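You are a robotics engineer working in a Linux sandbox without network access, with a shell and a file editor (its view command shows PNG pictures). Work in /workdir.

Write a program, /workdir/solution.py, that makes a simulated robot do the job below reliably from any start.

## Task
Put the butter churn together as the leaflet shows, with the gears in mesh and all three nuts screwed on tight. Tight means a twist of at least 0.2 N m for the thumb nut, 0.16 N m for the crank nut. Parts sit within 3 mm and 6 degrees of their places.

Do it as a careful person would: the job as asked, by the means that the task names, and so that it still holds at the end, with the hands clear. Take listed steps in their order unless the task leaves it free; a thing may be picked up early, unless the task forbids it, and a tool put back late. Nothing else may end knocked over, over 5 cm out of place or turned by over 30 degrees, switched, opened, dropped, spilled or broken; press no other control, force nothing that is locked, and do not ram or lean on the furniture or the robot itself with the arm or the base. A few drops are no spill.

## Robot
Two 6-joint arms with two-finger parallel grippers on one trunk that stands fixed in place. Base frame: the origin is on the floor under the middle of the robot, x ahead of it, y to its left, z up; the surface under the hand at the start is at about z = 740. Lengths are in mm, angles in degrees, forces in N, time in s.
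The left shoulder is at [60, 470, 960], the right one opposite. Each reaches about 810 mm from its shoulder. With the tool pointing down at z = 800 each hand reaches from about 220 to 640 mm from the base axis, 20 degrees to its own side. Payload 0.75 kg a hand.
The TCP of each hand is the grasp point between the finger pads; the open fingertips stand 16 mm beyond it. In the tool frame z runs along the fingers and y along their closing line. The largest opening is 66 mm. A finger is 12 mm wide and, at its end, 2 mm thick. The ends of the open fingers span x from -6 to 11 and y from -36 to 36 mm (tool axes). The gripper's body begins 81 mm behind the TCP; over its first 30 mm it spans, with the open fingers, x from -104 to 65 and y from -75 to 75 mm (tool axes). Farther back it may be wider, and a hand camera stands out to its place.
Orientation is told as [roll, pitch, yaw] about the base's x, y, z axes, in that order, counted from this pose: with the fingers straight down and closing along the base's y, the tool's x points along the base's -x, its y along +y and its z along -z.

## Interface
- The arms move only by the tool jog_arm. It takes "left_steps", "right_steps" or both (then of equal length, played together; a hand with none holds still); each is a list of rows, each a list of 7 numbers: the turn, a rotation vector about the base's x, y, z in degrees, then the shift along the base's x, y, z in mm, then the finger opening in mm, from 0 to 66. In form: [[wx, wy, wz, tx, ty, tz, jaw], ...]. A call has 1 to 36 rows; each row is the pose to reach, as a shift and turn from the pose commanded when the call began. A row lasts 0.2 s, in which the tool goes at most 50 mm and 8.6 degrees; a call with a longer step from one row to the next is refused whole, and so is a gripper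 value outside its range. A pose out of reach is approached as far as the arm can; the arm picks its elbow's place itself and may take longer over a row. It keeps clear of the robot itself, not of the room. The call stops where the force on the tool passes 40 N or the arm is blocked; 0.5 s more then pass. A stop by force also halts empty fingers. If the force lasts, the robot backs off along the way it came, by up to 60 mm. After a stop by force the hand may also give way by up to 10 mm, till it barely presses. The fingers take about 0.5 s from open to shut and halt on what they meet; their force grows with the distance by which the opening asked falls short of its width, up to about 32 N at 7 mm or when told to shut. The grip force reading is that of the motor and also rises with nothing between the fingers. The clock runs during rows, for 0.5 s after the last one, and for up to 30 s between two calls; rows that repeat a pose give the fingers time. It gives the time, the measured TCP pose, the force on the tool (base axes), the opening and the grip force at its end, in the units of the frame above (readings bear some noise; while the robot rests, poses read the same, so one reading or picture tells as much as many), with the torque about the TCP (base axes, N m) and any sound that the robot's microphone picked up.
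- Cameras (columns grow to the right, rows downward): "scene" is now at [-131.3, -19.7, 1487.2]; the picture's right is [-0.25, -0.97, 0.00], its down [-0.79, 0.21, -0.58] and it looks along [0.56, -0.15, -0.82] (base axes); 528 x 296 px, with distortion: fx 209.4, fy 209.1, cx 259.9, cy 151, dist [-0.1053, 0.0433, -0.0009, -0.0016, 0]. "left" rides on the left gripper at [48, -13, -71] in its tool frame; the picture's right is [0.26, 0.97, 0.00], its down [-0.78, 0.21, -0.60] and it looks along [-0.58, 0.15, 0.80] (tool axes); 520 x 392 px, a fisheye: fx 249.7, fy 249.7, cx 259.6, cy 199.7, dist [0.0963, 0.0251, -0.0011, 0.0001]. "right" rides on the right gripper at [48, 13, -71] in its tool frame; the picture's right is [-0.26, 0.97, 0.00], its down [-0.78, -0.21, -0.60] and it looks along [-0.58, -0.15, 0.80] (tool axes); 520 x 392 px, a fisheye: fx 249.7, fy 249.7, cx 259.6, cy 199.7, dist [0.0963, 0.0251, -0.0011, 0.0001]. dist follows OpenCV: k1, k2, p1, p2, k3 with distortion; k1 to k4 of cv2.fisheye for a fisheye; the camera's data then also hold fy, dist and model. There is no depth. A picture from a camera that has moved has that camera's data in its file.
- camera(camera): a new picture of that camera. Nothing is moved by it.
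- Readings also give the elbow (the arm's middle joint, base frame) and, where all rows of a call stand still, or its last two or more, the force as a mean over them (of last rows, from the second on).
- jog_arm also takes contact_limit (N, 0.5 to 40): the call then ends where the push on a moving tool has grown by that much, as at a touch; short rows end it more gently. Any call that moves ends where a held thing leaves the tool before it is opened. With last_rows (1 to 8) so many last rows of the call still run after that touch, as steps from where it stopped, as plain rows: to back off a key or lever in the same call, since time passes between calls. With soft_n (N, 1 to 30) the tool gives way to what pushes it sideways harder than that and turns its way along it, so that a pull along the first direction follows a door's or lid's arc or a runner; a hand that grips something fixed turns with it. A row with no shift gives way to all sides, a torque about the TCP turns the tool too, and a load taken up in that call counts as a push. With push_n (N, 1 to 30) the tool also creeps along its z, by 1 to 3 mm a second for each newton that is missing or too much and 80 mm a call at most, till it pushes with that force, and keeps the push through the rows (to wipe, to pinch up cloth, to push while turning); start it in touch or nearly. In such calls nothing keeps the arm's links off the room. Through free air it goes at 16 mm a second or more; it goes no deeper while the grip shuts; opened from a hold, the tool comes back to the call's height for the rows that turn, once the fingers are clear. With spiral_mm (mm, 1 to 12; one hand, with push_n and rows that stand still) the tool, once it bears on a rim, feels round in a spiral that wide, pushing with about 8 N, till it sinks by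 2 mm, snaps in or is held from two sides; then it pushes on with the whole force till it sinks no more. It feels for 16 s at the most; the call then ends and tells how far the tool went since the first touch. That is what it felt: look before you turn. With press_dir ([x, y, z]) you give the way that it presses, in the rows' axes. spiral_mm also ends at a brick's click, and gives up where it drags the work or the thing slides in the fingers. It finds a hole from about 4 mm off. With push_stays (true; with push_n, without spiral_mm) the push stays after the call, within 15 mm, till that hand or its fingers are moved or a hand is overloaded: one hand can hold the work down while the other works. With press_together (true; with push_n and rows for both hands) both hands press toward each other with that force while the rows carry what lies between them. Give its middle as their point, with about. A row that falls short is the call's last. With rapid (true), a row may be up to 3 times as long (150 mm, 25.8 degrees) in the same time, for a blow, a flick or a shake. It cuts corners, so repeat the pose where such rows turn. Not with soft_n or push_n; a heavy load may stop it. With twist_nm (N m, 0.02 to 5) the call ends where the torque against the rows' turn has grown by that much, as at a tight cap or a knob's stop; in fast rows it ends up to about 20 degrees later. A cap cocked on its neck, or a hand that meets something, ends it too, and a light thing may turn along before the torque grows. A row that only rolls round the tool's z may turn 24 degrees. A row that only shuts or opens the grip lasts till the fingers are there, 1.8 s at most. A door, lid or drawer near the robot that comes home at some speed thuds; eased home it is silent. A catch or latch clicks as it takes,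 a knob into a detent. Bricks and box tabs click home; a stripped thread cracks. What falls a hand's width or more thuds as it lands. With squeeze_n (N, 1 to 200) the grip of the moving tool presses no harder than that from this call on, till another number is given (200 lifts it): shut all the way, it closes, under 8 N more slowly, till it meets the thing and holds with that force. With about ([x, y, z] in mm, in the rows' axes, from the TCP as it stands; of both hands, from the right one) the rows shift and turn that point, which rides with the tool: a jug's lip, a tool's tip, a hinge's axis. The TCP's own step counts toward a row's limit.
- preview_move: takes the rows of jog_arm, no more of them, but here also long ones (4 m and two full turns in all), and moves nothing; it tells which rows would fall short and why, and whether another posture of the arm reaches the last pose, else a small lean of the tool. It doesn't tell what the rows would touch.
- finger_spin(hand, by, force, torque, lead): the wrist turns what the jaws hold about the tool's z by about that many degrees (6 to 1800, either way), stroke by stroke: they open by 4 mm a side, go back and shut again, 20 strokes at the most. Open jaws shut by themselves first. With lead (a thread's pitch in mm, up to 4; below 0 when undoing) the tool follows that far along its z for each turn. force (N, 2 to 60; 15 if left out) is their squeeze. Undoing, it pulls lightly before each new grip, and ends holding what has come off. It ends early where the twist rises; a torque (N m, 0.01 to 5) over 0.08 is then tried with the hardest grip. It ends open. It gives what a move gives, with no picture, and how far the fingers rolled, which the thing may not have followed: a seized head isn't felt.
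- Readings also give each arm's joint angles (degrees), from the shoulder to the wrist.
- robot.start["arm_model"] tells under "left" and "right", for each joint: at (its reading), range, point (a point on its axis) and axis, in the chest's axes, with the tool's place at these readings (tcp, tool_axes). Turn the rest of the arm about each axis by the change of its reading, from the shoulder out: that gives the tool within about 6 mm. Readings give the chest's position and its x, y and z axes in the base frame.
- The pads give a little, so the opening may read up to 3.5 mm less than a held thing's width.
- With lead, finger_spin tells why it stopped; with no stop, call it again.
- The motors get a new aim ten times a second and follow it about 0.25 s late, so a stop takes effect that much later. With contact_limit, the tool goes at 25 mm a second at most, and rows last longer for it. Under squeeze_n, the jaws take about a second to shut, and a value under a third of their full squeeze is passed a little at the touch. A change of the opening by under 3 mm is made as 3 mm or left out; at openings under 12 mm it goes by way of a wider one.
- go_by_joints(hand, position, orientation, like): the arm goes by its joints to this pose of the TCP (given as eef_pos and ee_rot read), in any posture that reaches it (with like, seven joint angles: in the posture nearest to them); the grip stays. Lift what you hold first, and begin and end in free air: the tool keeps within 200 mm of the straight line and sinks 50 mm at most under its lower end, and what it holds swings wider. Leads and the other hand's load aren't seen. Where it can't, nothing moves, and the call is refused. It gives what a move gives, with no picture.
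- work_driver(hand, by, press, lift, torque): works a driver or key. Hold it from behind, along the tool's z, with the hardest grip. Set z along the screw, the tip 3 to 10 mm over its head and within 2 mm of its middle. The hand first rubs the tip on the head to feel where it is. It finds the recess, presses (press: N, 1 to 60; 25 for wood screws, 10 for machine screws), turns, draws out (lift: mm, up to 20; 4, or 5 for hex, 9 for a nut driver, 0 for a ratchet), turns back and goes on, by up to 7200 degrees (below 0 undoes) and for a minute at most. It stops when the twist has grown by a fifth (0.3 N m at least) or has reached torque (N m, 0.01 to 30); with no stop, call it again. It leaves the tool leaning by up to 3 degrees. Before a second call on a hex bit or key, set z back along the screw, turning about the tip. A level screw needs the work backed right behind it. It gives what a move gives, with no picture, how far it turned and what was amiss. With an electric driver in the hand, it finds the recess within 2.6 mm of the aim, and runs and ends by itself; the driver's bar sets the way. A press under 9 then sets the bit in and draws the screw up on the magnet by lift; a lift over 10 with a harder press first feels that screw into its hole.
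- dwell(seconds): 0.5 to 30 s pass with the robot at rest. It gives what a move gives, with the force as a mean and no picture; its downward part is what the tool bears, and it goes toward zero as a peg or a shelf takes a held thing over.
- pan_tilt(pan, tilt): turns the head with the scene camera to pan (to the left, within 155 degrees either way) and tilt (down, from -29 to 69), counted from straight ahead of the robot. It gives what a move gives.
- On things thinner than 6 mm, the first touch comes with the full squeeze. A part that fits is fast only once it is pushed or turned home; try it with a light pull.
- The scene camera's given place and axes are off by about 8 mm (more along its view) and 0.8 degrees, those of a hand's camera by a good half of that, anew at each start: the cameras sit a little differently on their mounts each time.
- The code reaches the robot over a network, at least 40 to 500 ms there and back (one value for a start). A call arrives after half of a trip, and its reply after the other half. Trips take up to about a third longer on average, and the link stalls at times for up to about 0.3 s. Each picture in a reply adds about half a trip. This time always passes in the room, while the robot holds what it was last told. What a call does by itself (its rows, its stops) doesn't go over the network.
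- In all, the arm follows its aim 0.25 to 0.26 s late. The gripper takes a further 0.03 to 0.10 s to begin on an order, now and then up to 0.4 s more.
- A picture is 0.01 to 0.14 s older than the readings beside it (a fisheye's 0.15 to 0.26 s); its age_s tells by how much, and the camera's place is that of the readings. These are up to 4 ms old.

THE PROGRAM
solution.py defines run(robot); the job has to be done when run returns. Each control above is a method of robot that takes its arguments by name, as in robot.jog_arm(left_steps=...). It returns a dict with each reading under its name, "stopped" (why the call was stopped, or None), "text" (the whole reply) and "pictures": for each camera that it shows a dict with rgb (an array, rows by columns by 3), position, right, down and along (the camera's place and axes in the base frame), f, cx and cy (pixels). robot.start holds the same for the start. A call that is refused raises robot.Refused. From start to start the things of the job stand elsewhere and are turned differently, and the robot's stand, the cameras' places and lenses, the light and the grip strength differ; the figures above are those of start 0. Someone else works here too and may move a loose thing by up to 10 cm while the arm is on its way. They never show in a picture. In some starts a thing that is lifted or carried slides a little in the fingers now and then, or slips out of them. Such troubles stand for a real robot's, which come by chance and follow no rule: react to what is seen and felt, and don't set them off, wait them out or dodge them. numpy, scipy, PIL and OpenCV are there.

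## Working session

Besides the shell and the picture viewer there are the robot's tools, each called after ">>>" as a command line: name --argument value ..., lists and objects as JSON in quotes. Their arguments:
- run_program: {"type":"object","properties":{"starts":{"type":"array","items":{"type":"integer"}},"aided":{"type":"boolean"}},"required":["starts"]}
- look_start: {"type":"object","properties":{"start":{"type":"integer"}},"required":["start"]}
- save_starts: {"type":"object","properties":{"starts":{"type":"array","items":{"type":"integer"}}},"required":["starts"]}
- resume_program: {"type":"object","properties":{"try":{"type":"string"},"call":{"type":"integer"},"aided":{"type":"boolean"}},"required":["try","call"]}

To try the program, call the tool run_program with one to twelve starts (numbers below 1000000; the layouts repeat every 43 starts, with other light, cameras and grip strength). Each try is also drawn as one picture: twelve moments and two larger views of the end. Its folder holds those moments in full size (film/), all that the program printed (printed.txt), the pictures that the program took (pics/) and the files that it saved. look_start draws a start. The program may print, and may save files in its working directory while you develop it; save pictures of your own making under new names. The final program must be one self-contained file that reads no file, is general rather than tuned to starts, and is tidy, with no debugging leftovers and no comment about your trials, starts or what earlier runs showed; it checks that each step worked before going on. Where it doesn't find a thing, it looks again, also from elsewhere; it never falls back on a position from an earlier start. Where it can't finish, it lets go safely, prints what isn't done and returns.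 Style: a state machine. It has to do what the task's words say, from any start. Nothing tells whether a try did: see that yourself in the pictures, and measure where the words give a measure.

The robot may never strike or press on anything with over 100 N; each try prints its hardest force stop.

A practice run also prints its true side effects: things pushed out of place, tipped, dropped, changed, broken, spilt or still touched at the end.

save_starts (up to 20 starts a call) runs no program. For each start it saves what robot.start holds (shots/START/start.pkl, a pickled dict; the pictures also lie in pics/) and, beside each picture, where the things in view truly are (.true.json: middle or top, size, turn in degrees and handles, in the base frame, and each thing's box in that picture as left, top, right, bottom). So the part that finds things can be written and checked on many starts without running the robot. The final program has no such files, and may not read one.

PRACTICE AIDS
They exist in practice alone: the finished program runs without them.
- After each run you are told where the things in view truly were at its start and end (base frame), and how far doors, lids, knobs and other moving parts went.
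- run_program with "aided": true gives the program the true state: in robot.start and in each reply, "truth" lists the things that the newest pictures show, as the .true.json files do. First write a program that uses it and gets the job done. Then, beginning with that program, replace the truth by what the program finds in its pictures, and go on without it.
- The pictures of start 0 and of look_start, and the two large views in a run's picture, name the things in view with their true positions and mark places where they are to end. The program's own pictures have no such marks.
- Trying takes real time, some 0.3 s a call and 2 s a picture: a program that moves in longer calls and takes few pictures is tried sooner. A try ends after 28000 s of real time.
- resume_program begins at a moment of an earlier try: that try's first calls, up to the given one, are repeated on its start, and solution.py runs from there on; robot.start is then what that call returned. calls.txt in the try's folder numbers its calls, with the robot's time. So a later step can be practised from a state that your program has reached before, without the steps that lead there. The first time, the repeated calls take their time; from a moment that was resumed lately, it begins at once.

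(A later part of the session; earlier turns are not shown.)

>>> run_program --starts '[2,7,13,16,19,46,47,48,51,52,54,55]' --aided true

```text
start 2: the simulator could not run this start; take another

start 7: the program ran to its end; ended at 1363 s after 622 calls; force stops 0; side effects: none; picture: runs/034_start7/film.png
truly, at the start (base frame, mm): churn frame middle [523.0, 40.0, 814.0], turned -90.0 degrees; churn jar middle [591.0, 201.0, 796.0], turned -90.0 degrees; churn paddle middle [589.0, 448.0, 817.0], turned -90.0 degrees; churn lid middle [589.0, 334.0, 759.0], turned -90.0 degrees; churn bridge middle [578.0, -180.0, 768.0], turned -90.0 degrees; small gear middle [538.0, -112.0, 754.0], turned -90.0 degrees; large gear middle [456.0, -128.0, 760.0], turned -90.0 degrees; crank middle [433.0, -258.0, 763.0], turned -90.0 degrees; thumb nut middle [597.0, -316.0, 753.0], turned 20.0 degrees; thumb nut middle [480.0, -287.0, 753.0], turned -98.0 degrees; crank nut middle [498.0, -230.0, 755.0], turned -90.0 degrees; tablet dish middle [490.0, 895.0, 910.0], turned 180.0 degrees; coffee jug middle [627.0, 700.0, 975.0], turned 0.0 degrees; right buffet top drawer middle [575.0, 900.0, 776.0], slid to 0.0 (shut 0.0, open 290.0); radio volume knob middle [749.0, 688.0, 956.0], turned to 0.0 degrees (shut 0.0, open 270.0); radio tuning knob middle [749.0, 641.0, 956.0], turned to 0.0 degrees (shut 0.0, open 270.0)
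truly, at the end (base frame, mm): churn frame middle [288.0, -46.0, 814.0], turned -96.0 degrees; churn jar middle [289.0, -46.0, 802.0], turned -142.0 degrees; churn paddle middle [288.0, -46.0, 829.0], turned -154.0 degrees; churn lid middle [289.0, -46.0, 859.0], turned -144.0 degrees; churn bridge middle [279.0, -44.0, 895.0], turned -97.0 degrees; small gear middle [288.0, -46.0, 890.0], turned -154.0 degrees; large gear middle [246.0, -40.0, 895.0], turned -98.0 degrees; crank middle [246.0, -43.0, 919.0], turned -98.0 degrees; thumb nut middle [317.0, 16.0, 888.0], turned -131.0 degrees; thumb nut middle [303.0, -112.0, 888.0], turned 161.0 degrees; crank nut middle [246.0, -41.0, 919.0], turned -121.0 degrees; enamel tray middle [518.0, -210.0, 747.0], turned -90.0 degrees; enamel tray middle [589.0, 320.0, 750.0], turned -90.0 degrees; coffee jug middle [627.0, 700.0, 975.0], turned 0.0 degrees
truly, parts that move: right buffet top drawer slides from 0 (shut) to 290 (open) mm: 0 at the start, 0 to 0 on the way, 0 at the end; radio volume knob turns from 0 (shut) to 270 (open) degrees: 0 at the start, 0 to 0 on the way, 0 at the end; radio tuning knob turns from 0 (shut) to 270 (open) degrees: 0 at the start, 0 to 0 on the way, 0 at the end
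pick: the first thumb nut slipped out of the right hand
The churn is put together. calls 622 real 2737

start 13: the program ran to its end; ended at 1335 s after 698 calls; force stops 0; side effects: none; picture: runs/034_start13/film.png
truly, at the start (base frame, mm): churn frame middle [523.0, 40.0, 814.0], turned -90.0 degrees; churn jar middle [591.0, 201.0, 796.0], turned -90.0 degrees; churn paddle middle [564.0, 460.0, 817.0], turned -1.0 degrees; churn lid middle [589.0, 334.0, 759.0], turned -90.0 degrees; churn bridge middle [578.0, -180.0, 768.0], turned -90.0 degrees; small gear middle [538.0, -112.0, 754.0], turned -90.0 degrees; large gear middle [456.0, -128.0, 760.0], turned -90.0 degrees; crank middle [330.0, -237.0, 757.0], turned 152.0 degrees; thumb nut middle [621.0, -319.0, 753.0], turned -67.0 degrees; thumb nut middle [519.0, -316.0, 753.0], turned -67.0 degrees; crank nut middle [474.0, -202.0, 755.0], turned 18.0 degrees; tablet dish middle [490.0, 895.0, 910.0], turned 180.0 degrees; coffee jug middle [627.0, 700.0, 975.0], turned 0.0 degrees; enamel tray middle [518.0, -210.0, 747.0], turned -90.0 degrees; right buffet top drawer middle [575.0, 900.0, 776.0], slid to 0.0 (shut 0.0, open 290.0); radio volume knob middle [749.0, 688.0, 956.0], turned to 0.0 degrees (shut 0.0, open 270.0)
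truly, at the end (base frame, mm): churn frame middle [286.0, -43.0, 814.0], turned -98.0 degrees; churn jar middle [287.0, -43.0, 802.0], turned -119.0 degrees; churn paddle middle [287.0, -43.0, 829.0], turned -58.0 degrees; churn lid middle [287.0, -43.0, 859.0], turned -134.0 degrees; churn bridge middle [277.0, -41.0, 895.0], turned -99.0 degrees; large gear middle [245.0, -36.0, 895.0], turned -92.0 degrees; crank middle [242.0, -36.0, 919.0], turned 178.0 degrees; thumb nut middle [317.0, 17.0, 888.0], turned -125.0 degrees; thumb nut middle [298.0, -109.0, 888.0], turned 141.0 degrees; crank nut middle [244.0, -36.0, 919.0], turned 40.0 degrees; enamel tray middle [518.0, -210.0, 747.0], turned -90.0 degrees; enamel tray middle [589.0, 320.0, 750.0], turned -90.0 degrees; coffee jug middle [627.0, 700.0, 975.0], turned 0.0 degrees
truly, parts that move: right buffet top drawer slides from 0 (shut) to 290 (open) mm: 0 at the start, 0 to 0 on the way, 0 at the end; radio volume knob turns from 0 (shut) to 270 (open) degrees: 0 at the start, 0 to 0 on the way, 0 at the end; radio tuning knob turns from 0 (shut) to 270 (open) degrees: 0 at the start, 0 to 0 on the way, 0 at the end
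inspect: the lid does not sit in its place
pick: the bridge slipped out of the right hand
The churn is put together. calls 698 real 2702

start 16: the program ran to its end; ended at 1310 s after 630 calls; force stops 0; side effects: none; picture: runs/034_start16/film.png
truly, at the start (base frame, mm): churn frame middle [522.0, -18.0, 814.0], turned -91.0 degrees; churn jar middle [591.0, 151.0, 796.0], turned -90.0 degrees; churn paddle middle [566.0, 420.0, 817.0], turned 134.0 degrees; churn lid middle [589.0, 284.0, 759.0], turned -90.0 degrees; churn bridge middle [578.0, -230.0, 768.0], turned -90.0 degrees; small gear middle [538.0, -162.0, 754.0], turned -90.0 degrees; large gear middle [456.0, -178.0, 760.0], turned -90.0 degrees; crank middle [433.0, -308.0, 763.0], turned -90.0 degrees; thumb nut middle [593.0, -358.0, 753.0], turned -90.0 degrees; thumb nut middle [528.0, -358.0, 753.0], turned -90.0 degrees; crank nut middle [498.0, -280.0, 755.0], turned -90.0 degrees; enamel tray middle [518.0, -260.0, 747.0], turned -90.0 degrees; enamel tray middle [589.0, 270.0, 750.0], turned -90.0 degrees; butter churn leaflet middle [748.0, -10.0, 873.0], turned -90.0 degrees
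truly, at the end (base frame, mm): churn frame middle [289.0, -40.0, 814.0], turned -97.0 degrees; churn jar middle [290.0, -41.0, 802.0], turned -131.0 degrees; churn paddle middle [289.0, -41.0, 829.0], turned 71.0 degrees; churn lid middle [290.0, -40.0, 859.0], turned -88.0 degrees; churn bridge middle [279.0, -39.0, 895.0], turned -97.0 degrees; small gear middle [289.0, -41.0, 890.0], turned -109.0 degrees; large gear middle [247.0, -35.0, 895.0], turned -94.0 degrees; crank middle [247.0, -38.0, 919.0], turned -93.0 degrees; thumb nut middle [302.0, -106.0, 888.0], turned -158.0 degrees; thumb nut middle [319.0, 21.0, 888.0], turned -168.0 degrees; crank nut middle [247.0, -35.0, 919.0], turned -104.0 degrees; enamel tray middle [518.0, -260.0, 747.0], turned -90.0 degrees; enamel tray middle [589.0, 270.0, 750.0], turned -90.0 degrees; coffee jug middle [627.0, 650.0, 975.0], turned 0.0 degrees
truly, parts that move: radio tuning knob turns from 0 (shut) to 270 (open) degrees: 0 at the start, 0 to 0 on the way, 0 at the end; radio volume knob turns from 0 (shut) to 270 (open) degrees: 0 at the start, 0 to 0 on the way, 0 at the end
The churn is put together. calls 630 real 2670

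start 19: the program ran to its end; ended at 1379 s after 698 calls; force stops 0; side effects: none; picture: runs/034_start19/film.png
truly, at the start (base frame, mm): churn frame middle [523.0, 40.0, 814.0], turned -90.0 degrees; churn jar middle [591.0, 201.0, 796.0], turned -90.0 degrees; churn paddle middle [593.0, 472.0, 817.0], turned -82.0 degrees; churn lid middle [589.0, 334.0, 759.0], turned -90.0 degrees; churn bridge middle [578.0, -180.0, 768.0], turned -90.0 degrees; small gear middle [538.0, -112.0, 754.0], turned -90.0 degrees; large gear middle [456.0, -128.0, 760.0], turned -90.0 degrees; crank middle [279.0, -237.0, 757.0], turned -69.0 degrees; thumb nut middle [621.0, -313.0, 753.0], turned -174.0 degrees; thumb nut middle [528.0, -308.0, 753.0], turned -90.0 degrees; crank nut middle [497.0, -250.0, 755.0], turned -107.0 degrees; enamel tray middle [518.0, -210.0, 747.0], turned -90.0 degrees; enamel tray middle [589.0, 320.0, 750.0], turned -90.0 degrees; butter churn leaflet middle [748.0, 40.0, 873.0], turned -90.0 degrees
truly, at the end (base frame, mm): churn frame middle [299.0, -49.0, 814.0], turned -103.0 degrees; churn jar middle [300.0, -50.0, 802.0], turned -125.0 degrees; churn paddle middle [300.0, -50.0, 829.0], turned -153.0 degrees; churn lid middle [300.0, -49.0, 859.0], turned -141.0 degrees; churn bridge middle [290.0, -46.0, 895.0], turned -104.0 degrees; small gear middle [299.0, -49.0, 890.0], turned -63.0 degrees; large gear middle [258.0, -38.0, 895.0], turned -99.0 degrees; crank middle [259.0, -35.0, 919.0], turned 81.0 degrees; thumb nut middle [335.0, 8.0, 888.0], turned 145.0 degrees; thumb nut middle [306.0, -116.0, 888.0], turned -163.0 degrees; crank nut middle [258.0, -39.0, 919.0], turned -30.0 degrees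; enamel tray middle [518.0, -210.0, 747.0], turned -90.0 degrees; enamel tray middle [589.0, 320.0, 750.0], turned -90.0 degrees; coffee jug middle [627.0, 700.0, 975.0], turned 0.0 degrees
truly, parts that move: radio tuning knob turns from 0 (shut) to 270 (open) degrees: 0 at the start, 0 to 0 on the way, 0 at the end; radio volume knob turns from 0 (shut) to 270 (open) degrees: 0 at the start, 0 to 0 on the way, 0 at the end
The churn is put together. calls 698 real 2786

start 46: the program ran to its end; ended at 1137 s after 523 calls; force stops 0; side effects: none; picture: runs/034_start46/film.png
truly, at the start (base frame, mm): churn frame middle [523.0, 90.0, 814.0], turned -90.0 degrees; churn jar middle [591.0, 251.0, 796.0], turned -90.0 degrees; churn paddle middle [543.0, 533.0, 817.0], turned -136.0 degrees; churn lid middle [589.0, 384.0, 759.0], turned -90.0 degrees; churn bridge middle [578.0, -130.0, 768.0], turned -90.0 degrees; small gear middle [538.0, -62.0, 754.0], turned -90.0 degrees; large gear middle [456.0, -78.0, 760.0], turned -90.0 degrees; crank middle [433.0, -208.0, 763.0], turned -90.0 degrees; thumb nut middle [510.0, -310.0, 747.0], turned 169.0 degrees; thumb nut middle [551.0, -240.0, 753.0], turned -176.0 degrees; crank nut middle [492.0, -252.0, 755.0], turned 68.0 degrees; enamel tray middle [518.0, -160.0, 747.0], turned -90.0 degrees; enamel tray middle [589.0, 370.0, 750.0], turned -90.0 degrees; butter churn leaflet middle [748.0, 90.0, 873.0], turned -90.0 degrees
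truly, at the end (base frame, mm): churn frame middle [284.0, -43.0, 814.0], turned -98.0 degrees; churn jar middle [284.0, -43.0, 802.0], turned -122.0 degrees; churn paddle middle [284.0, -43.0, 829.0], turned 155.0 degrees; churn lid middle [285.0, -43.0, 859.0], turned -107.0 degrees; churn bridge middle [274.0, -41.0, 895.0], turned -98.0 degrees; large gear middle [424.0, -112.0, 760.0], turned -77.0 degrees; crank middle [431.0, -240.0, 763.0], turned -76.0 degrees; thumb nut middle [520.0, -323.0, 747.0], turned 164.0 degrees; thumb nut middle [297.0, -109.0, 888.0], turned 86.0 degrees; crank nut middle [499.0, -271.0, 755.0], turned 82.0 degrees; enamel tray middle [588.0, 370.0, 750.0], turned -90.0 degrees; enamel tray middle [502.0, -175.0, 747.0], turned -76.0 degrees
truly, parts that move: radio tuning knob turns from 0 (shut) to 270 (open) degrees: 0 at the start, 0 to 0 on the way, 0 at the end; radio volume knob turns from 0 (shut) to 270 (open) degrees: 0 at the start, 0 to 0 on the way, 0 at the end
pick: the fingers closed to 32 mm, not on the second thumb nut
pick: the fingers closed to 33 mm, not on the second thumb nut
pick: the fingers closed to 32 mm, not on the second thumb nut
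pick: the fingers closed to 32 mm, not on the second thumb nut
pick: the fingers closed to 32 mm, not on the second thumb nut
find: the second thumb nut is gone from its place
survey: the second thumb nut is not to be seen
Not in place: second thumb nut, small gear, large gear, crank, crank nut. calls 523 real 2687

start 47: the program ran to its end; ended at 1698 s after 726 calls; force stops 0; side effects: none; picture: runs/034_start47/film.png
truly, at the start (base frame, mm): churn frame middle [523.0, 40.0, 814.0], turned -90.0 degrees; churn jar middle [591.0, 201.0, 796.0], turned -90.0 degrees; churn paddle middle [615.0, 443.0, 817.0], turned 105.0 degrees; churn lid middle [589.0, 334.0, 759.0], turned -90.0 degrees; churn bridge middle [578.0, -180.0, 768.0], turned -90.0 degrees; small gear middle [538.0, -112.0, 754.0], turned -90.0 degrees; large gear middle [456.0, -128.0, 760.0], turned -90.0 degrees; crank middle [433.0, -258.0, 763.0], turned -90.0 degrees; thumb nut middle [619.0, -312.0, 753.0], turned -112.0 degrees; thumb nut middle [528.0, -308.0, 753.0], turned -90.0 degrees; crank nut middle [498.0, -230.0, 755.0], turned -90.0 degrees; coffee jug middle [627.0, 700.0, 975.0], turned 0.0 degrees; tablet dish middle [490.0, 895.0, 910.0], turned 180.0 degrees; right buffet top drawer middle [575.0, 900.0, 776.0], slid to 0.0 (shut 0.0, open 290.0); enamel tray middle [518.0, -210.0, 747.0], turned -90.0 degrees; radio volume knob middle [749.0, 688.0, 956.0], turned to 0.0 degrees (shut 0.0, open 270.0)
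truly, at the end (base frame, mm): churn frame middle [270.0, -45.0, 814.0], turned -93.0 degrees; churn jar middle [270.0, -45.0, 802.0], turned -116.0 degrees; churn paddle middle [270.0, -45.0, 829.0], turned 40.0 degrees; churn lid middle [270.0, -45.0, 859.0], turned -123.0 degrees; churn bridge middle [260.0, -44.0, 895.0], turned -93.0 degrees; small gear middle [270.0, -45.0, 890.0], turned -50.0 degrees; large gear middle [228.0, -43.0, 895.0], turned -74.0 degrees; crank middle [433.0, -259.0, 763.0], turned -90.0 degrees; thumb nut middle [295.0, 18.0, 888.0], turned 178.0 degrees; thumb nut middle [288.0, -110.0, 888.0], turned 149.0 degrees; crank nut middle [498.0, -230.0, 755.0], turned -90.0 degrees; enamel tray middle [518.0, -211.0, 747.0], turned -90.0 degrees; enamel tray middle [589.0, 320.0, 750.0], turned -90.0 degrees; coffee jug middle [627.0, 700.0, 975.0], turned 0.0 degrees
truly, parts that move: right buffet top drawer slides from 0 (shut) to 290 (open) mm: 0 at the start, 0 to 0 on the way, 0 at the end; radio volume knob turns from 0 (shut) to 270 (open) degrees: 0 at the start, 0 to 0 on the way, 0 at the end; radio tuning knob turns from 0 (shut) to 270 (open) degrees: 0 at the start, 0 to 0 on the way, 0 at the end
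screw: the fingers closed to 0 mm, not on the second thumb nut
resume: the churn is not where it was
pick: the crank is not where it was
pick: the crank is not where it was
pick: the crank is not where it was
pick: the crank is not where it was
pick: the crank is not where it was
find: the crank is gone from its place
survey: the crank is not to be seen
Not in place: crank, crank nut. calls 726 real 2949

start 48: the program ran to its end; ended at 1235 s after 682 calls; force stops 0; side effects: none; picture: runs/034_start48/film.png
truly, at the start (base frame, mm): churn frame middle [523.0, 40.0, 814.0], turned -90.0 degrees; churn jar middle [591.0, 201.0, 796.0], turned -90.0 degrees; churn paddle middle [558.0, 442.0, 817.0], turned -4.0 degrees; churn lid middle [589.0, 334.0, 759.0], turned -90.0 degrees; churn bridge middle [578.0, -180.0, 768.0], turned -90.0 degrees; small gear middle [538.0, -112.0, 754.0], turned -90.0 degrees; large gear middle [456.0, -128.0, 760.0], turned -90.0 degrees; crank middle [433.0, -258.0, 763.0], turned -90.0 degrees; thumb nut middle [595.0, -294.0, 753.0], turned -84.0 degrees; thumb nut middle [496.0, -276.0, 753.0], turned -24.0 degrees; crank nut middle [499.0, -320.0, 755.0], turned -96.0 degrees; enamel tray middle [518.0, -210.0, 747.0], turned -90.0 degrees; enamel tray middle [589.0, 320.0, 750.0], turned -90.0 degrees; butter churn leaflet middle [748.0, 40.0, 873.0], turned -90.0 degrees
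truly, at the end (base frame, mm): churn frame middle [290.0, -40.0, 814.0], turned -98.0 degrees; churn jar middle [290.0, -40.0, 802.0], turned -141.0 degrees; churn paddle middle [290.0, -41.0, 829.0], turned -68.0 degrees; churn lid middle [291.0, -41.0, 859.0], turned -135.0 degrees; churn bridge middle [280.0, -39.0, 895.0], turned -99.0 degrees; small gear middle [290.0, -41.0, 890.0], turned -68.0 degrees; large gear middle [248.0, -33.0, 895.0], turned -99.0 degrees; crank middle [248.0, -36.0, 919.0], turned -99.0 degrees; thumb nut middle [302.0, -106.0, 888.0], turned -159.0 degrees; thumb nut middle [320.0, 21.0, 888.0], turned -146.0 degrees; crank nut middle [247.0, -34.0, 919.0], turned 177.0 degrees; enamel tray middle [519.0, -210.0, 747.0], turned -90.0 degrees; enamel tray middle [588.0, 320.0, 750.0], turned -90.0 degrees; coffee jug middle [627.0, 700.0, 975.0], turned 0.0 degrees
truly, parts that move: radio tuning knob turns from 0 (shut) to 270 (open) degrees: 0 at the start, 0 to 0 on the way, 0 at the end
The churn is put together. calls 682 real 2651

start 51: the program ran to its end; ended at 916 s after 464 calls; force stops 0; side effects: none; picture: runs/034_start51/film.png
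truly, at the start (base frame, mm): churn frame middle [523.0, -10.0, 814.0], turned -90.0 degrees; churn jar middle [591.0, 151.0, 796.0], turned -90.0 degrees; churn paddle middle [543.0, 430.0, 817.0], turned -133.0 degrees; churn lid middle [589.0, 284.0, 759.0], turned -90.0 degrees; churn bridge middle [578.0, -230.0, 768.0], turned -90.0 degrees; small gear middle [538.0, -162.0, 754.0], turned -90.0 degrees; large gear middle [456.0, -178.0, 760.0], turned -90.0 degrees; crank middle [342.0, -318.0, 757.0], turned 173.0 degrees; thumb nut middle [593.0, -358.0, 753.0], turned -90.0 degrees; thumb nut middle [504.0, -338.0, 753.0], turned 17.0 degrees; crank nut middle [480.0, -288.0, 755.0], turned -66.0 degrees; enamel tray middle [518.0, -260.0, 747.0], turned -90.0 degrees; enamel tray middle [589.0, 270.0, 750.0], turned -90.0 degrees; butter churn leaflet middle [748.0, -10.0, 873.0], turned -90.0 degrees
truly, at the end (base frame, mm): churn frame middle [295.0, -45.0, 814.0], turned -95.0 degrees; churn jar middle [294.0, -45.0, 802.0], turned -136.0 degrees; churn paddle middle [295.0, -46.0, 829.0], turned 162.0 degrees; churn lid middle [450.0, 31.0, 753.0], turned -121.0 degrees; churn bridge middle [578.0, -230.0, 768.0], turned -90.0 degrees; small gear middle [538.0, -162.0, 754.0], turned -90.0 degrees; large gear middle [456.0, -178.0, 760.0], turned -90.0 degrees; crank middle [342.0, -318.0, 757.0], turned 173.0 degrees; thumb nut middle [593.0, -358.0, 753.0], turned -90.0 degrees; thumb nut middle [504.0, -338.0, 753.0], turned 17.0 degrees; crank nut middle [480.0, -288.0, 755.0], turned -66.0 degrees; enamel tray middle [518.0, -260.0, 747.0], turned -90.0 degrees; enamel tray middle [587.0, 270.0, 750.0], turned -90.0 degrees; coffee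 jug middle [627.0, 650.0, 975.0], turned 0.0 degrees
truly, parts that move: radio tuning knob turns from 0 (shut) to 270 (open) degrees: 0 at the start, 0 to 0 on the way, 0 at the end; radio volume knob turns from 0 (shut) to 270 (open) degrees: 0 at the start, 0 to 0 on the way, 0 at the end
pick: the lid slipped out of the left hand
put_on: the lid slipped out of the left hand
put_on: the lid stays 53 mm above its seat
put_on: the churn is not where it was
put_on: the lid stays 57 mm above its seat
put_on: the churn is not where it was
put_on: the lid stays 57 mm above its seat
Not in place: lid, bridge, first thumb nut, second thumb nut, small gear, large gear, crank, crank nut. calls 464 real 2426

start 52: the simulator could not run this start; take another

start 54: the simulator could not run this start; take another

start 55: the program ran to its end; ended at 1463 s after 637 calls; force stops 0; side effects: none; picture: runs/034_start55/film.png
truly, at the start (base frame, mm): churn frame middle [523.0, -60.0, 814.0], turned -90.0 degrees; churn jar middle [591.0, 101.0, 796.0], turned -90.0 degrees; churn paddle middle [556.0, 384.0, 817.0], turned -63.0 degrees; churn lid middle [589.0, 234.0, 759.0], turned -90.0 degrees; churn bridge middle [578.0, -280.0, 768.0], turned -90.0 degrees; small gear middle [538.0, -212.0, 754.0], turned -90.0 degrees; large gear middle [456.0, -228.0, 760.0], turned -90.0 degrees; crank middle [319.0, -415.0, 757.0], turned -65.0 degrees; thumb nut middle [613.0, -408.0, 753.0], turned -22.0 degrees; thumb nut middle [467.0, -419.0, 753.0], turned -5.0 degrees; crank nut middle [459.0, -374.0, 755.0], turned -83.0 degrees; enamel tray middle [518.0, -310.0, 747.0], turned -90.0 degrees; enamel tray middle [589.0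, 220.0, 750.0], turned -90.0 degrees
truly, at the end (base frame, mm): churn frame middle [291.0, -59.0, 814.0], turned -93.0 degrees; churn jar middle [291.0, -58.0, 802.0], turned -97.0 degrees; churn paddle middle [291.0, -58.0, 829.0], turned -125.0 degrees; churn lid middle [291.0, -58.0, 859.0], turned -109.0 degrees; churn bridge middle [281.0, -58.0, 895.0], turned -94.0 degrees; small gear middle [291.0, -59.0, 890.0], turned -36.0 degrees; large gear middle [248.0, -56.0, 895.0], turned -68.0 degrees; crank middle [251.0, -55.0, 919.0], turned 21.0 degrees; thumb nut middle [317.0, 3.0, 888.0], turned -100.0 degrees; thumb nut middle [309.0, -125.0, 888.0], turned -165.0 degrees; crank nut middle [249.0, -56.0, 919.0], turned -43.0 degrees; enamel tray middle [518.0, -310.0, 747.0], turned -90.0 degrees; coffee jug middle [627.0, 600.0, 975.0], turned 0.0 degrees; enamel tray middle [589.0, 220.0, 750.0], turned -90.0 degrees
truly, parts that move: radio tuning knob turns from 0 (shut) to 270 (open) degrees: 0 at the start, 0 to 0 on the way, 0 at the end; radio volume knob turns from 0 (shut) to 270 (open) degrees: 0 at the start, 0 to 0 on the way, 0 at the end
The churn is put together. calls 637 real 2689
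```

```bash
cd /workdir/dev; ls ../runs | grep 034; python3 sm.py 034
```

```text
034_start13
034_start16
034_start19
034_start2
034_start46
034_start47
034_start48
034_start51
034_start52
034_start54
034_start55
034_start7
2 33.1 [locate4] [survey28] [locate104] jar pd:1p lid:1pF12 br:1p n1 w.34
7 32.9 [locate4] [survey28] [locate73] jar pd:1p lid br <233 pick: the first thumb nut slipped out of the right hand> n1 w.32 n2:1pF12 w.33 sg lg:1p cr cn w.26 <622 The churn is put together.>
13 25.6 [locate4] [survey28] [locate75] jar pd:1p lid:3pF12 <202 inspect: the lid does not sit in its place> lid:4pF12 <252 pick: the bridge slipped out of the right hand> br:2p n1 w.39 n2 w.33 sg lg cr:2p cnF13 w.28 <698 The churn is put together.>
16 33.3 [locate4] [survey28] [locate80] jar pd:1p lid:2p br n1 w.37 n2F12 w.32 sg lg cr cn w.27 <630 The churn is put together.>
19 22.3 [locate4] [survey28] [locate75] jar:4p pd lid:5pF12 br:1p n1 w.35 n2 [set_as370] n2 w.29 sg lg cr cn w.28 <698 The churn is put together.>
46 33.3 [locate4] [survey28] [locate77] jar pd:1p lid:2p br:1p n1:1p w.33 <348 pick: the fingers closed to 32 mm, not on the second thumb n> <376 pick: the fingers closed to 33 mm, not on the second thumb n> <399 pick: the fingers closed to 32 mm, not on the second thumb n> <424 pick: the fingers closed to 32 mm, not on the second thumb n> <452 pick: the fingers closed to 32 mm, not on the second thumb n> <477 find: the second thumb nut is gone from its place> [survey485] <485 survey: the second thumb nut is not to be seen> [give_u522] <523 Not in place: second thumb nut, small gear, large gear, cran>
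47 32.6 [locate4] [survey28] [locate96] jar pd lid:1pF13 br:1p n1 w.33 n2 [set_as384] n2 <423 screw: the fingers closed to 0 mm, not on the second thumb n> [resume471] <471 resume: the churn is not where it was> [locate476] [resume504] w.32 sg lg <628 pick: the crank is not where it was> <638 pick: the crank is not where it was> <648 pick: the crank is not where it was> <660 pick: the crank is not where it was> <672 pick: the crank is not where it was> <680 find: the crank is gone from its place> [survey688] <688 survey: the crank is not to be seen> [give_u725] <726 Not in place: crank, crank nut.>
48 27.7 [locate4] [survey28] [locate79] jar:1p pd:1p lid:1p br n1 w.38 n2:1p w.33 sg lg:1p cr cn [set_as578] cn w.26 <682 The churn is put together.>
51 30.1 [locate4] [survey28] [locate73] jar:1p pd <166 pick: the lid slipped out of the left hand> lid:0p <203 put_on: the lid slipped out of the left hand> lid:18p <225 put_on: the lid stays 53 mm above its seat> lid:0p <260 put_on: the churn is not where it was> [set_as266] [locate276] lid:18p <320 put_on: the lid stays 57 mm above its seat> lid:0p <357 put_on: the churn is not where it was> [set_as365] [locate375] lid:18p <418 put_on: the lid stays 57 mm above its seat> [give_u453] [set_as454] <464 Not in place: lid, bridge, first thumb nut, second thumb nut>
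52 22.9 [locate4] [survey28] [locate100] jar pd:1p lid:0p <208 put_on: the churn is not where it was> [set_as214] [locate224] lid:0p <267 put_on: the churn is not where it was> [set_as274] [locate283] lid:0p <329 put_on: the churn is not where it was> [set_as336] [locate346]
54 28.6 [locate4] [survey28] [locate74] jar pd:1p lid:0p <183 put_on: the churn is not where it was> [set_as189] [locate199] lid:0p <241 put_on: the churn is not where it was> [set_as248] [locate258] lid:0p <304 put_on: the churn is not where it was> [set_as311] [locate321]
55 32.8 [locate4] [survey28] [locate96] jar pd:2p lid:1pF12 br:1p n1 w.45 n2:1p w.36 sg:1p lgF12 cr cn w.29 <637 The churn is put together.>
```

```bash
cd /workdir/runs; for s in 2 52 54; do echo "--- $s"; ls 034_start$s; tail -n 6 034_start$s/out.txt | cut -c1-220; ls -la --time-style=full-iso 034_start$s | head -12; done; grep -h '^==' 034_start48/out.txt | head -20; free -m; nproc
```

```text
--- 2
out.txt
pics
printed.txt
solution.py
  365 see second thumb nut 0.51/181/0.00 BAD by [-2.9  1.4 -1.4  0.1  0.1  0.3] err [ 7.9  6.1 -0.4] tilt 90
365 discover second thumb nut [ 679 -376  750] t91 err [ 0.1  7.2 11.2] tilt 90
== 365 pick second thumb nut t=754.4 real=1451
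  grasp right second thumb nut at [ 679. -376.  750.] cost 15.5 lean 104 tip 4.5 open 44 world 20 j [17. 56.  8.] room 16.3 stretch 574
  367 see second thumb nut 0.68/250/1.93 by [ 2.8 -1.1  2.6 -4.9  0.3 -0.2] err [2.8 8.  8.5] tilt 90
  367 see second thumb nut 0.79/191/2.24 by [-0.7  2.7  2.4  0.2 -3.   0.1] err [20.1  5.4 11.7] tilt 90
total 176
drwxr-xr-x  4 agent agent   4096 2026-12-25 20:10:25.878597746 +0000 .
drwxr-xr-x 81 agent agent   4096 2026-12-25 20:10:54.386596465 +0000 ..
drwxr-xr-x  2 agent agent  20480 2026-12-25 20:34:43.362532292 +0000 .link
-rw-r--r--  1 agent agent  17736 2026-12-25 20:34:42.138532347 +0000 out.txt
drwxr-xr-x  2 agent agent  12288 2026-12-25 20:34:43.357209244 +0000 pics
-rw-r--r--  1 agent agent      0 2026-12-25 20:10:24.695602148 +0000 printed.txt
-rw-r--r--  1 agent agent 112527 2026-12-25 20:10:24.327950572 +0000 solution.py
--- 52
out.txt
pics
printed.txt
solution.py
== 346 locate lid t=778.5 real=1382
  352 see frame 0.71/655/1.74 by [ 6.7 -7.1 -0.  -0.   0.   3.6] err [ 4.3  1.3 -0. ] 0.6
  354 see frame 0.73/644/1.76 by [-0.5 -1.7 -0.1  0.1  0.3 -0.4] err [ 3.5 -0.3 -0.1] 0.3
  356 see frame 0.78/591/1.90 by [-0.6  0.3  0.6  0.   0.1  0.2] err [3.8 1.2 0.6] 0.7
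  358 see frame 0.65/655/1.68 by [-0.6 -0.4 -1.7 -0.1  0.2  0. ] err [ 3.5  0.7 -1.7] 0.6
  362 see frame 0.77/669/1.85 by [ 0.7 -1.1 -0.6 -0.1 -0.1 -0.1] err [ 4.5 -0.2 -0.6] 0.5
total 176
drwxr-xr-x  4 agent agent   4096 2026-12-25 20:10:56.746596359 +0000 .
drwxr-xr-x 81 agent agent   4096 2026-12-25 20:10:54.386596465 +0000 ..
drwxr-xr-x  2 agent agent  20480 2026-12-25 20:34:45.950532175 +0000 .link
-rw-r--r--  1 agent agent  17414 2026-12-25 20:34:37.202532568 +0000 out.txt
drwxr-xr-x  2 agent agent  12288 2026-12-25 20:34:45.818532181 +0000 pics
-rw-r--r--  1 agent agent      0 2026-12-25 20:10:52.966596529 +0000 printed.txt
-rw-r--r--  1 agent agent 112527 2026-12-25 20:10:52.546315115 +0000 solution.py
--- 54
out.txt
pics
printed.txt
solution.py
  349 see paddle 0.82/734/1.95 by [ 0.4  0.4  0.5  0.1 -0.2 -0. ] err [-0.2  1.2  0.4] -0.2
== 349 find lid t=740.1 real=1419
  351 see lid 0.95/275/1.74 by [-0.5  0.4  3.8  0.  -0.3 -0.1] err [-2.1  3.3  3.8]
== 351 pick lid t=743.5 real=1424
  grasp left lid at [448.  14. 740.] cost 0.0 lean 10 tip 12.8 open 44 world 10 j [-1. 58.  2.] room 12.0 stretch 565
  353 see lid 0.93/256/1.72 by [ 0.2 -0.3  2.7  0.1 -0.3  0. ] err [-2.1  3.   2.7]
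total 180
drwxr-xr-x  4 agent agent   4096 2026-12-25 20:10:57.430596329 +0000 .
drwxr-xr-x 81 agent agent   4096 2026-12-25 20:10:54.386596465 +0000 ..
drwxr-xr-x  2 agent agent  20480 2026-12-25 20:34:45.730532185 +0000 .link
-rw-r--r--  1 agent agent  18617 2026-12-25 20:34:43.426532289 +0000 out.txt
drwxr-xr-x  2 agent agent  12288 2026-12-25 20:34:45.694532187 +0000 pics
-rw-r--r--  1 agent agent      0 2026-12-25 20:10:53.764652575 +0000 printed.txt
-rw-r--r--  1 agent agent 112527 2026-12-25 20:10:53.342112358 +0000 solution.py
== 0 start  t=0.0 real=1
== 4 locate jar t=7.5 real=3
== 28 survey jar t=58.4 real=107
== 43 draw_in  t=82.1 real=845
== 79 locate jar t=166.0 real=885
== 105 aim jar t=226.8 real=982
== 105 find jar t=226.8 real=982
== 108 pick jar t=233.5 real=986
== 122 put_on jar t=249.1 real=998
== 138 inspect jar t=273.7 real=1017
== 139 aim paddle t=273.7 real=1019
== 141 find paddle t=276.1 real=1022
== 143 pick paddle t=281.4 real=1026
== 155 put_on paddle t=295.4 real=1039
== 173 inspect paddle t=328.9 real=1064
== 174 aim lid t=328.9 real=1066
== 176 find lid t=331.3 real=1069
== 178 pick lid t=336.4 real=1072
== 191 put_on lid t=351.1 real=1083
== 211 inspect lid t=383.0 real=1111
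               total        used        free      shared  buff/cache   available
Mem:            3987         405        3409          13         404        3581
Swap:              0           0           0
2
```

```bash
cd /workdir/dev; cat hooks.py hooks2.py | head -170
```

```text
# ---------------------------------------------------------------- dev hooks
import pickle, time, traceback, base64, zlib, os
np.set_printoptions(suppress=True, linewidth=200, precision=2)
class Tap:
    """logs every call"""
    def __init__(s, robot, n=0):
        s.r = robot; s.start = robot.start; s.n = n; s.log = []; s.Refused = robot.Refused; s.truth = robot.start.get('truth'); s.time = robot.start.get('time_s')
    def __getattr__(s, name):
        if name.startswith('__') or name == 'r': raise AttributeError(name)
        def call(**kw):
            s.n += 1
            rep = getattr(s.r, name)(**kw)
            s.log.append(dict(n=s.n, name=name, kw=kw, rep={k: v for k, v in rep.items() if k != 'pictures'}))
            if rep.get('truth'): s.truth = rep['truth']
            s.time = rep.get('time_s', s.time)
            return rep
        return call
    def __getstate__(s): return dict(n=s.n)
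    def __setstate__(s, d): s.__dict__.update(d)
TRUE = {'frame': ('churn frame', (0.66, 0), 90), 'bridge': ('churn bridge', (-10, 0), 90), 'large gear': ('large gear', (0, 0), 90), 'small gear': ('small gear', (0, 0), 90),
        'first thumb nut': ('thumb nut', (0, 0), 0), 'second thumb nut': ('thumb nut', (0, 0), 0), 'crank nut': ('crank nut', (0, 0), 0), 'crank': ('crank', (3, 0), 0),
        'lid': ('churn lid', (0, 0), 0), 'jar': ('churn jar', (0, 0), 0), 'paddle': ('churn paddle', (0, 0), 0)}
def true_items(truth, name):
    return [t for t in (truth or []) if t['name'] == TRUE[name][0]]
def true_pose(truth, name, near=None):
    L = true_items(truth, name)
    if not L: return None
    t = L[-1] if name.startswith('second') else L[0]
    if near is not None: t = min(L, key=lambda t: norm(np.array(t['centre']) - near))
    _, c, dy = TRUE[name]
    return upright(t['centre'][0], t['centre'][1], t['foot_top_z'][0], t['yaw'] + dy) @ pose((-c[0], -c[1], 0))
def brief(T): return f'({T[0,3]:.1f},{T[1,3]:.1f},{T[2,3]:.1f} yaw {yaw_of(T):.1f} tilt {tilt_of(T):.1f})'
def told(truth, name): return [(t['centre'][:2], t['foot_top_z'], t['yaw'], t['tilt']) for t in true_items(truth, name)]
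def extra(r): return [l for l in r['text'].split('\n') if not l.startswith(('left_', 'right_', 'chest', 'head', 'time', 'left joints', 'right joints', 'stops so far'))]
import sys
DEV = dict(tap=None, shots=[], states=[], quiet=0, job=None)
def N(): return DEV['tap'].n
def plain(f): return {k: v for k, v in f.__dict__.items() if k not in ('picture', 'points', 'directions', 'random', 'tags', 'belief', 'matched')}
def thing_state(t): return {a: b for a, b in t.__dict__.items() if a in ('pose', 'sure', 'misses', 'local', 'held', 'grasped', 'score', 'turned', 'done', 'place') or a in getattr(t, 'SAVED', ())}
def things_of(job): return [job.bench.frame, *job.bench.trays, *job.bench.parts]
def dump_state(job):
    nm = lambda x: None if x is None else x.name
    hands = {s: {**{k: v for k, v in h.__dict__.items() if k not in ('robot', 'bench', 'reply', 'cargo', 'chain')}, 'cargo': nm(h.cargo), 'chain': h.chain.__dict__} for s, h in job.hands.items()}
    rest = {k: v for k, v in job.__dict__.items() if k not in ('start', 'robot', 'bench', 'hands', 'hand', 'part', 'sightings', 'setbacks')}
    return pickle.dumps(dict(hands=hands, things=[thing_state(t) for t in things_of(job)], hand=job.hand and job.hand.side, part=nm(job.part), rest=rest,
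        setbacks={nm(k): v for k, v in job.setbacks.items()}, sightings=[(a.side, j, dict(pose=f.pose, weights=f.weights), m) for a, j, f, m in job.sightings]))
def load_state(job, blob):
    d = pickle.loads(blob); named = lambda n: None if n is None else job.bench.named[n]
    for s, v in d['hands'].items():
        h = job.hands[s]; h.chain.__dict__.update(v.pop('chain')); h.cargo = named(v.pop('cargo')); h.__dict__.update(v)
    for t, v in zip(things_of(job), d['things']): t.__dict__.update(v)
    job.hand = d['hand'] and job.hands[d['hand']]; job.part = named(d['part']); job.__dict__.update(d['rest'])
    job.setbacks = Counter({named(k): v for k, v in d['setbacks'].items()}); job.sightings = []
    for side, j, f, m in d['sightings']:
        g = Fit.__new__(Fit); g.__dict__.update(f); job.sightings.append((job.hands[side], j, g, m))
def patch(cls, name):
    def deco(f):
        old = getattr(cls, name)
        new = functools.wraps(old)(lambda self, *a, **k: f(old, self, *a, **k)); setattr(cls, name, new)
    return deco
@patch(Arm, 'snap')
def _(old, self, *a, **k):
    p = old(self, *a, **k); p.n = N()
    p.shot = dict(n=N(), side=self.side, joints=self.joints, camera=p.camera, tool=p.tool, mount=self.mount, opening=self.opening, fits=[], truth=DEV['tap'].truth); DEV['shots'].append(p.shot)
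    return p
@patch(Bench, 'discover')
def _(old, self, pictures, things, *more):
    DEV['quiet'] += 1; was = [t for t in things if not t.sure]
    try: old(self, pictures, things, *more)
    finally: DEV['quiet'] -= 1
    if was: print(N(), 'discover', ' | '.join(f"{t.name} {np.round(t.pose[:3,3]).astype(int) if t.sure else '-'}{f' t{tilt_of(t.pose):.0f}' if t.sure and askew(t.pose) else ''}{verr(t, t.pose, None) if t.sure else ''}" for t in was))
def all_truth_now():
    T = {}
    for s in DEV['shots']:
        names = {t['name'] for t in s['truth'] or []}
        for t in s['truth'] or []:
            if 'foot_top_z' in t and t['name'] in ('thumb nut', 'enamel tray'): T[(t['name'], tuple(np.round(np.array(t['centre'][:2]) / 5)))] = t
            elif 'foot_top_z' in t: T[t['name']] = t
    return list(T.values())
def verr(thing, T, truth):
    truth = truth if truth is not None else all_truth_now()
    if thing.name not in TRUE: return ''
    L = [t for t in true_items(truth, thing.name) if 'foot_top_z' in t]
    if not L: return ''
    U = true_pose(L, thing.name, T[:3, 3]); t = min(L, key=lambda t: norm(np.array(t['centre']) - T[:3, 3]))
    per = {'small gear': 90, 'large gear': 90, 'paddle': 90}.get(thing.name, 360)
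    return f" err {np.round((T - U)[:3, 3], 1)}" + ('' if thing.round else f" {wrap(yaw_of(T) - yaw_of(U), per):.1f}") + (f" tilt {t['tilt']:.0f}" if t.get('tilt', 0) > 1.5 else '')
@patch(Bench, 'measure')
def _(old, self, picture, thing, expected, *a, **k):
    f = old(self, picture, thing, expected, *a, **k)
    if not DEV['quiet'] and hasattr(picture, 'shot'):
        picture.shot['fits'].append((thing.name, expected, plain(f))); m = step_of(inv(expected) @ f.seen)
        print(f"  {picture.n} see {thing.name}{'*' if thing.held is not None else ''} {f.support:.2f}/{f.count}/{f.score:.2f}{'' if f.good else ' BAD'} by {np.round(m, 1)}{verr(thing, f.seen, picture.shot['truth'])}")
    return f
def seat_gap(h):
    s = DEV.get('seat')
    return np.round(h.gap_to(h.bench.frame.pose @ s), 1) if s is not None and h.cargo is not None else ''
for _n in ('dip', 'peck', 'slide'):
    @patch(Arm, _n)
    def _(old, self, *a, _n=_n, **k):
        r = old(self, *a, **k); r = self.reply; print(f"  {N()} {_n} {np.round(a[0], 1) if _n != 'slide' else ''} gap {seat_gap(self)} F {np.round(self.force)} {[e[:70] for e in extra(r)]}"); return r
@patch(Arm, 'settle')
def _(old, self, goal, point=(0, 0, 0), *a, **k):
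    n = N(); r = old(self, goal, point, *a, **k)
    if not r or N() - n > 3: print(f"  {N()} settle {N() - n} {'' if r else 'UNSETTLED'} {np.round(self.miss(goal, point), 1)}")
    return r
@patch(Arm, 'roll')
def _(old, self, angle, *a, **k):
    z = self.pose[2, 3]; r = old(self, angle, *a, **k)
    if self.jaw == 0 and 'axis' in k: DEV.setdefault('tw', []).append(f"{-self.twist*100:.0f}")
    elif self.jaw == 0: print(f"  {N()} roll {angle:.0f} j5 {self.joints[5]:.0f} twist {self.twist:.3f} dz {self.pose[2, 3] - z:.2f} open {self.opening} {r['stopped'] or ''}"[:120])
    return r
@patch(Hand, 'wrench')
def _(old, self, nut):
    DEV['tw'] = []; t = nut.turned; r = old(self, nut); print(f"  {N()} wrench {r:.2f} idle {np.median(self.idle_twists):.2f} from {t:.0f} to {nut.turned:.0f} open {self.opening}: {' '.join(DEV['tw'])}"); return r
@patch(Hand, 'clasp')
def _(old, self, name, width, *a):
    try: old(self, name, width, *a)
    finally: print(f"  {N()} clasp {name} {self.opening} ({width}) force {self.reply[self.side + '_grasp_force']}")
@patch(Hand, 'best_grasp')
def _(old, self, thing, grip):
    g = old(self, thing, grip)
    if g.tool is not None: T = thing.pose @ g.tool; print(f"  grasp {self.side} {thing.name} at {np.round(thing.pose[:3, 3])} cost {g.cost:.1f} lean {180 - tilt_of(g.tool):.0f} tip {g.grip.tip} open {g.grip.opening} world {180 - tilt_of(T):.0f} j {np.round(self.joints_for(T)[3:])} room {self.room(T, grip.opening, thing):.1f} stretch {self.stretch(T):.0f}")
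    return g
@patch(Hand, 'free_spot')
def _(old, self, *a):
    t = time.process_time(); T = old(self, *a); U = self.holding(T); print(f"  spot {brief(T)} tool lean {180 - tilt_of(U):.0f} joints {np.round(self.joints_for(U))} {time.process_time() - t:.0f}s"); return T
@patch(Hand, 'best_seat')
def _(old, self):
    s = DEV['seat'] = old(self); print('  seat', None if s is None else brief(s), 'held', np.round(step_of(pose(axes=DOWN) @ self.cargo.held), 1)); return s
@patch(Arm, 'account')
def _(old, self, reply, aim):
    e = [x for x in extra(reply) if x.strip() and any(w in x.lower() for w in ('sound', 'heard', 'thud', 'click', 'crack', 'left the', 'slip'))]
    if reply['stopped'] or e: print(f"  {N()} !! {reply['stopped']} {e}"[:250])
    return old(self, reply, aim)
STATES = 'start choose locate survey draw_in aim find pick set_aside put_on resume screw inspect recover give_up let_go finish report'.split() + EXTRA_STATES
for _n in STATES:
    @patch(Job, _n)
    def _(old, self, _n=_n):
        if _n != 'choose':
            print(f"== {N()} {_n} {self.part.name if self.part else ''} t={DEV['tap'].time} real={time.time() - DEV['t0']:.0f}")
            DEV['states'].append((N(), _n, self.part and self.part.name, dump_state(self)))
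            if STOP and STOP(self, _n): return None
        r = old(self)
        if _n == 'locate': print('  errors', [h.errors for h in self.hands.values()], 'marks', np.round(self.marks, 1).tolist(), [round(s[2].misfit) for s in self.sightings], told(DEV['shots'][-1]['truth'], 'frame'))
        return r
def run(robot):
    real = sys.stdout; sys.stdout = open('out.txt', 'w', buffering=1)
    tap = DEV['tap'] = Tap(robot); DEV['t0'] = time.time(); DEV['shots'] = []; DEV['states'] = []; job = None
    saved = pickle.loads(zlib.decompress(base64.b64decode(RESUME))) if RESUME else None
    try:
        if saved: tap.start = saved['start']
        job = Job(tap)
        if saved:
            load_state(job, saved['blob']); tap.n = saved['n']; job.start = getattr(job, saved['state'])
            for h in job.hands.values(): h.reply = robot.start
        job.run()
    except Exception:
        traceback.print_exc(file=sys.stdout); traceback.print_exc(file=real, limit=-2)
    start = {**tap.start, 'pictures': {k: {**v, 'rgb': np.zeros((4, 4, 3), np.uint8)} for k, v in tap.start['pictures'].items()}}
    pickle.dump(dict(log=tap.log, shots=DEV['shots'], states=DEV['states'], start=start), open('log.pkl', 'wb'))
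    sys.stdout.close(); sys.stdout = real
    lines = open('out.txt').read().split('\n')
    print('\n'.join(l[:110] for l in lines if l and not l.startswith((' ', '==')) and 'discover' not in l)[-900:], f'calls {tap.n} real {time.time() - DEV["t0"]:.0f}')
```

```bash
cd /workdir/runs; dmesg 2>/dev/null | tail -5; cat /sys/fs/cgroup/memory.events 2>/dev/null; sed -n '/== 1[5-9][0-9] aim lid/,/== 19. locate/p' 034_start54/out.txt | cut -c1-200 | head -40; sed -n '/aim lid/,/set_aside/p' 034_start52/out.txt | cut -c1-200 | head -24
```

```text
== 166 aim lid t=339.4 real=1083
  168 see frame 0.62/591/1.60 by [ 0.2 -0.3 -0.6  0.   0.1  0.3] err [-0.7  0.4 -0.6] 0.5
  168 see paddle 0.82/703/2.01 by [ 1.1  0.3  1.4  0.1 -0.1 -0.2] err [-0.8  1.7  0.8] 0.2
== 168 find lid t=341.9 real=1086
  170 see lid 0.93/273/1.70 by [ 0.1  1.6  4.  -0.  -0.8 -0. ] err [-5.   3.7  4. ]
== 170 pick lid t=347.0 real=1089
  grasp left lid at [591. 247. 746.] cost 0.0 lean 10 tip 12.8 open 44 world 10 j [-1. 54.  1.] room 20.7 stretch 543
  172 see lid 0.92/256/1.67 by [ 0.  -0.6  2.9  0.  -1.2 -0.3] err [-5.   3.1  2.9]
  174 see lid 0.87/234/1.61 by [ 0.1 -0.  -0.4  0.1 -1.5 -0. ] err [-4.9  3.1  2.5]
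  179 settle 4  [-0.1 -0.2  0.3 -0.4  0.1  0.1]
  181 clasp lid 22.5 (22.6) force 28.3
  183 see lid* 0.63/134/1.25 by [ 0.2 -0.  -0.6  0.4 -0.3 -0.1] err [-4.7  3.4  1.8]
  183 see lid* 0.63/134/1.25 by [ 0.2 -0.  -0.6  0.4 -0.3 -0.1] err [-4.7  3.4  1.8]
  183 see lid* 0.63/134/1.25 by [ 0.2 -0.   6.3  0.4 -0.3 -0.1] err [-4.7  3.4  1.8]
== 183 put_on lid t=363.9 real=1100
  seat (1.2,1.0,106.0 yaw -72.3 tilt 0.0) held [ -6.5  -0.1 -29.9   1.9   9.7  22.7]
  186 see lid* 0.84/136/1.61 by [-0.1  0.   0.   0.3  0.3 -0. ] err [-0.8  1.9  2.3]
  186 see frame 0.00/0/0.00 BAD by [ 1.6  0.8  0.2  0.  -0.1 -0.1] err [0.9 1.1 0.2] 0.3
  186 see frame 0.24/25/0.00 BAD by [ 3.9 -8.2  0.1  0.   0.  -3.1] err [ 3.  -7.9  0.1] -2.7
  187 see lid* 0.82/136/1.59 by [-0.1  0.   0.   0.2  0.4 -0. ] err [-0.8  1.9  2.3]
  187 see frame 0.00/0/0.00 BAD by [ 1.7  0.8  0.2  0.  -0.1 -0.1] err [1.  1.1 0.2] 0.3
  187 see frame 0.19/21/0.00 BAD by [ 0.6 -7.5 -0.4  0.   0.4 -4. ] err [-0.3 -7.1 -0.4] -3.5
put_on: the churn is not where it was
== 187 recover lid t=372.2 real=1111
  188 slide  gap [  1.6  -1.4 -81.1  -0.8  -0.1   0.2] F [-3.  6. -3.] []
  189 slide  gap  F [-1.  2. -3.] []
== 189 set_aside lid t=377.6 real=1113
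  spot (440.0,20.0,732.6 yaw -30.0 tilt 0.0) tool lean 10 joints [50. 56. 58. -0. 55. -2.] 6s
  194 see lid* 0.81/134/1.59 by [-0.1  0.   0.1  0.2  0.1 -0. ] err [-2.7  2.1  2.3]
  196 dip [  0.   0. -12.] gap [-156.5  -59.9  103.9    1.7    0.7  -43.7] F [-8. 11. 12.] []
== 199 locate lid t=400.6 real=1139
== 193 aim lid t=428.2 real=1091
  195 see frame 0.70/576/1.66 by [ 0.3  0.5  0.7 -0.   0.  -0.1] err [3.5 0.9 0.7] 0.8
  195 see paddle 0.74/690/1.78 by [ 0.4  0.1  0.6  0.2 -0.   0.3] err [3.8 1.  1.3] 0.6
== 195 find lid t=431.1 real=1094
  197 see lid 0.78/271/1.39 by [-0.3  1.8  4.5 -0.  -0.4  0. ] err [-0.7  3.   4.5]
== 197 pick lid t=436.8 real=1098
  grasp left lid at [588. 337. 746.] cost 0.0 lean 10 tip 12.8 open 44 world 10 j [-2. 49.  2.] room 20.7 stretch 512
  199 see lid 0.77/254/1.41 by [ 0.4 -0.8  3.2  0.  -0.5  0.2] err [-0.3  2.2  3.2]
  201 see lid 0.68/194/1.31 by [ 0.2 -0.4 -0.4 -0.  -0.4 -0. ] err [-0.1  1.7  2.7]
  206 clasp lid 22.5 (22.6) force 22.7
  208 see lid* 0.55/132/1.11 by [-0.5  0.  -0.2  0.1 -0.3 -0.1] err [-0.4  1.8  2.4]
  208 see lid* 0.55/132/1.11 by [-0.5  0.  -0.2  0.1 -0.3 -0.1] err [-0.4  1.8  2.4]
  208 see lid* 0.55/132/1.11 by [-0.5  0.   6.8  0.1 -0.3 -0.1] err [-0.4  1.8  2.4]
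== 208 put_on lid t=453.1 real=1109
  seat (2.8,-0.9,106.0 yaw -11.2 tilt 0.0) held [ -5.7  -0.3 -29.9   0.6   9.3  11.5]
  211 see lid* 0.68/130/1.36 by [ 0.   0.1 -0.1  0.4  0.1 -0.1] err [2.2 1.5 2.9]
  211 see frame 0.00/0/0.00 BAD by [ 0.7  0.7 -0.   0.  -0.  -0.6] err [ 4.3  1.4 -0. ] 0.2
  211 see frame 0.00/0/0.00 BAD by [  7.1 -13.1   0.   -0.1  -0.1  12.6] err [  7.9 -13.4   0. ] 13.4
  212 see lid* 0.66/130/1.33 by [ 0.   0.1 -0.   0.5 -0.  -0.1] err [2.2 1.5 4. ]
  212 see frame 0.00/0/0.00 BAD by [ 0.7  1.   0.2  0.1 -0.  -0.5] err [4.5 1.7 0.2] 0.2
  212 see frame 0.00/0/0.00 BAD by [  2.6 -19.6   1.    0.1  -0.2  19. ] err [  2.3 -18.9   1. ] 19.8
put_on: the churn is not where it was
== 212 recover lid t=462.3 real=1119
  213 slide  gap [  1.5   1.4 -85.2  -0.5   0.4   0.3] F [-4. 14. -4.] []
```

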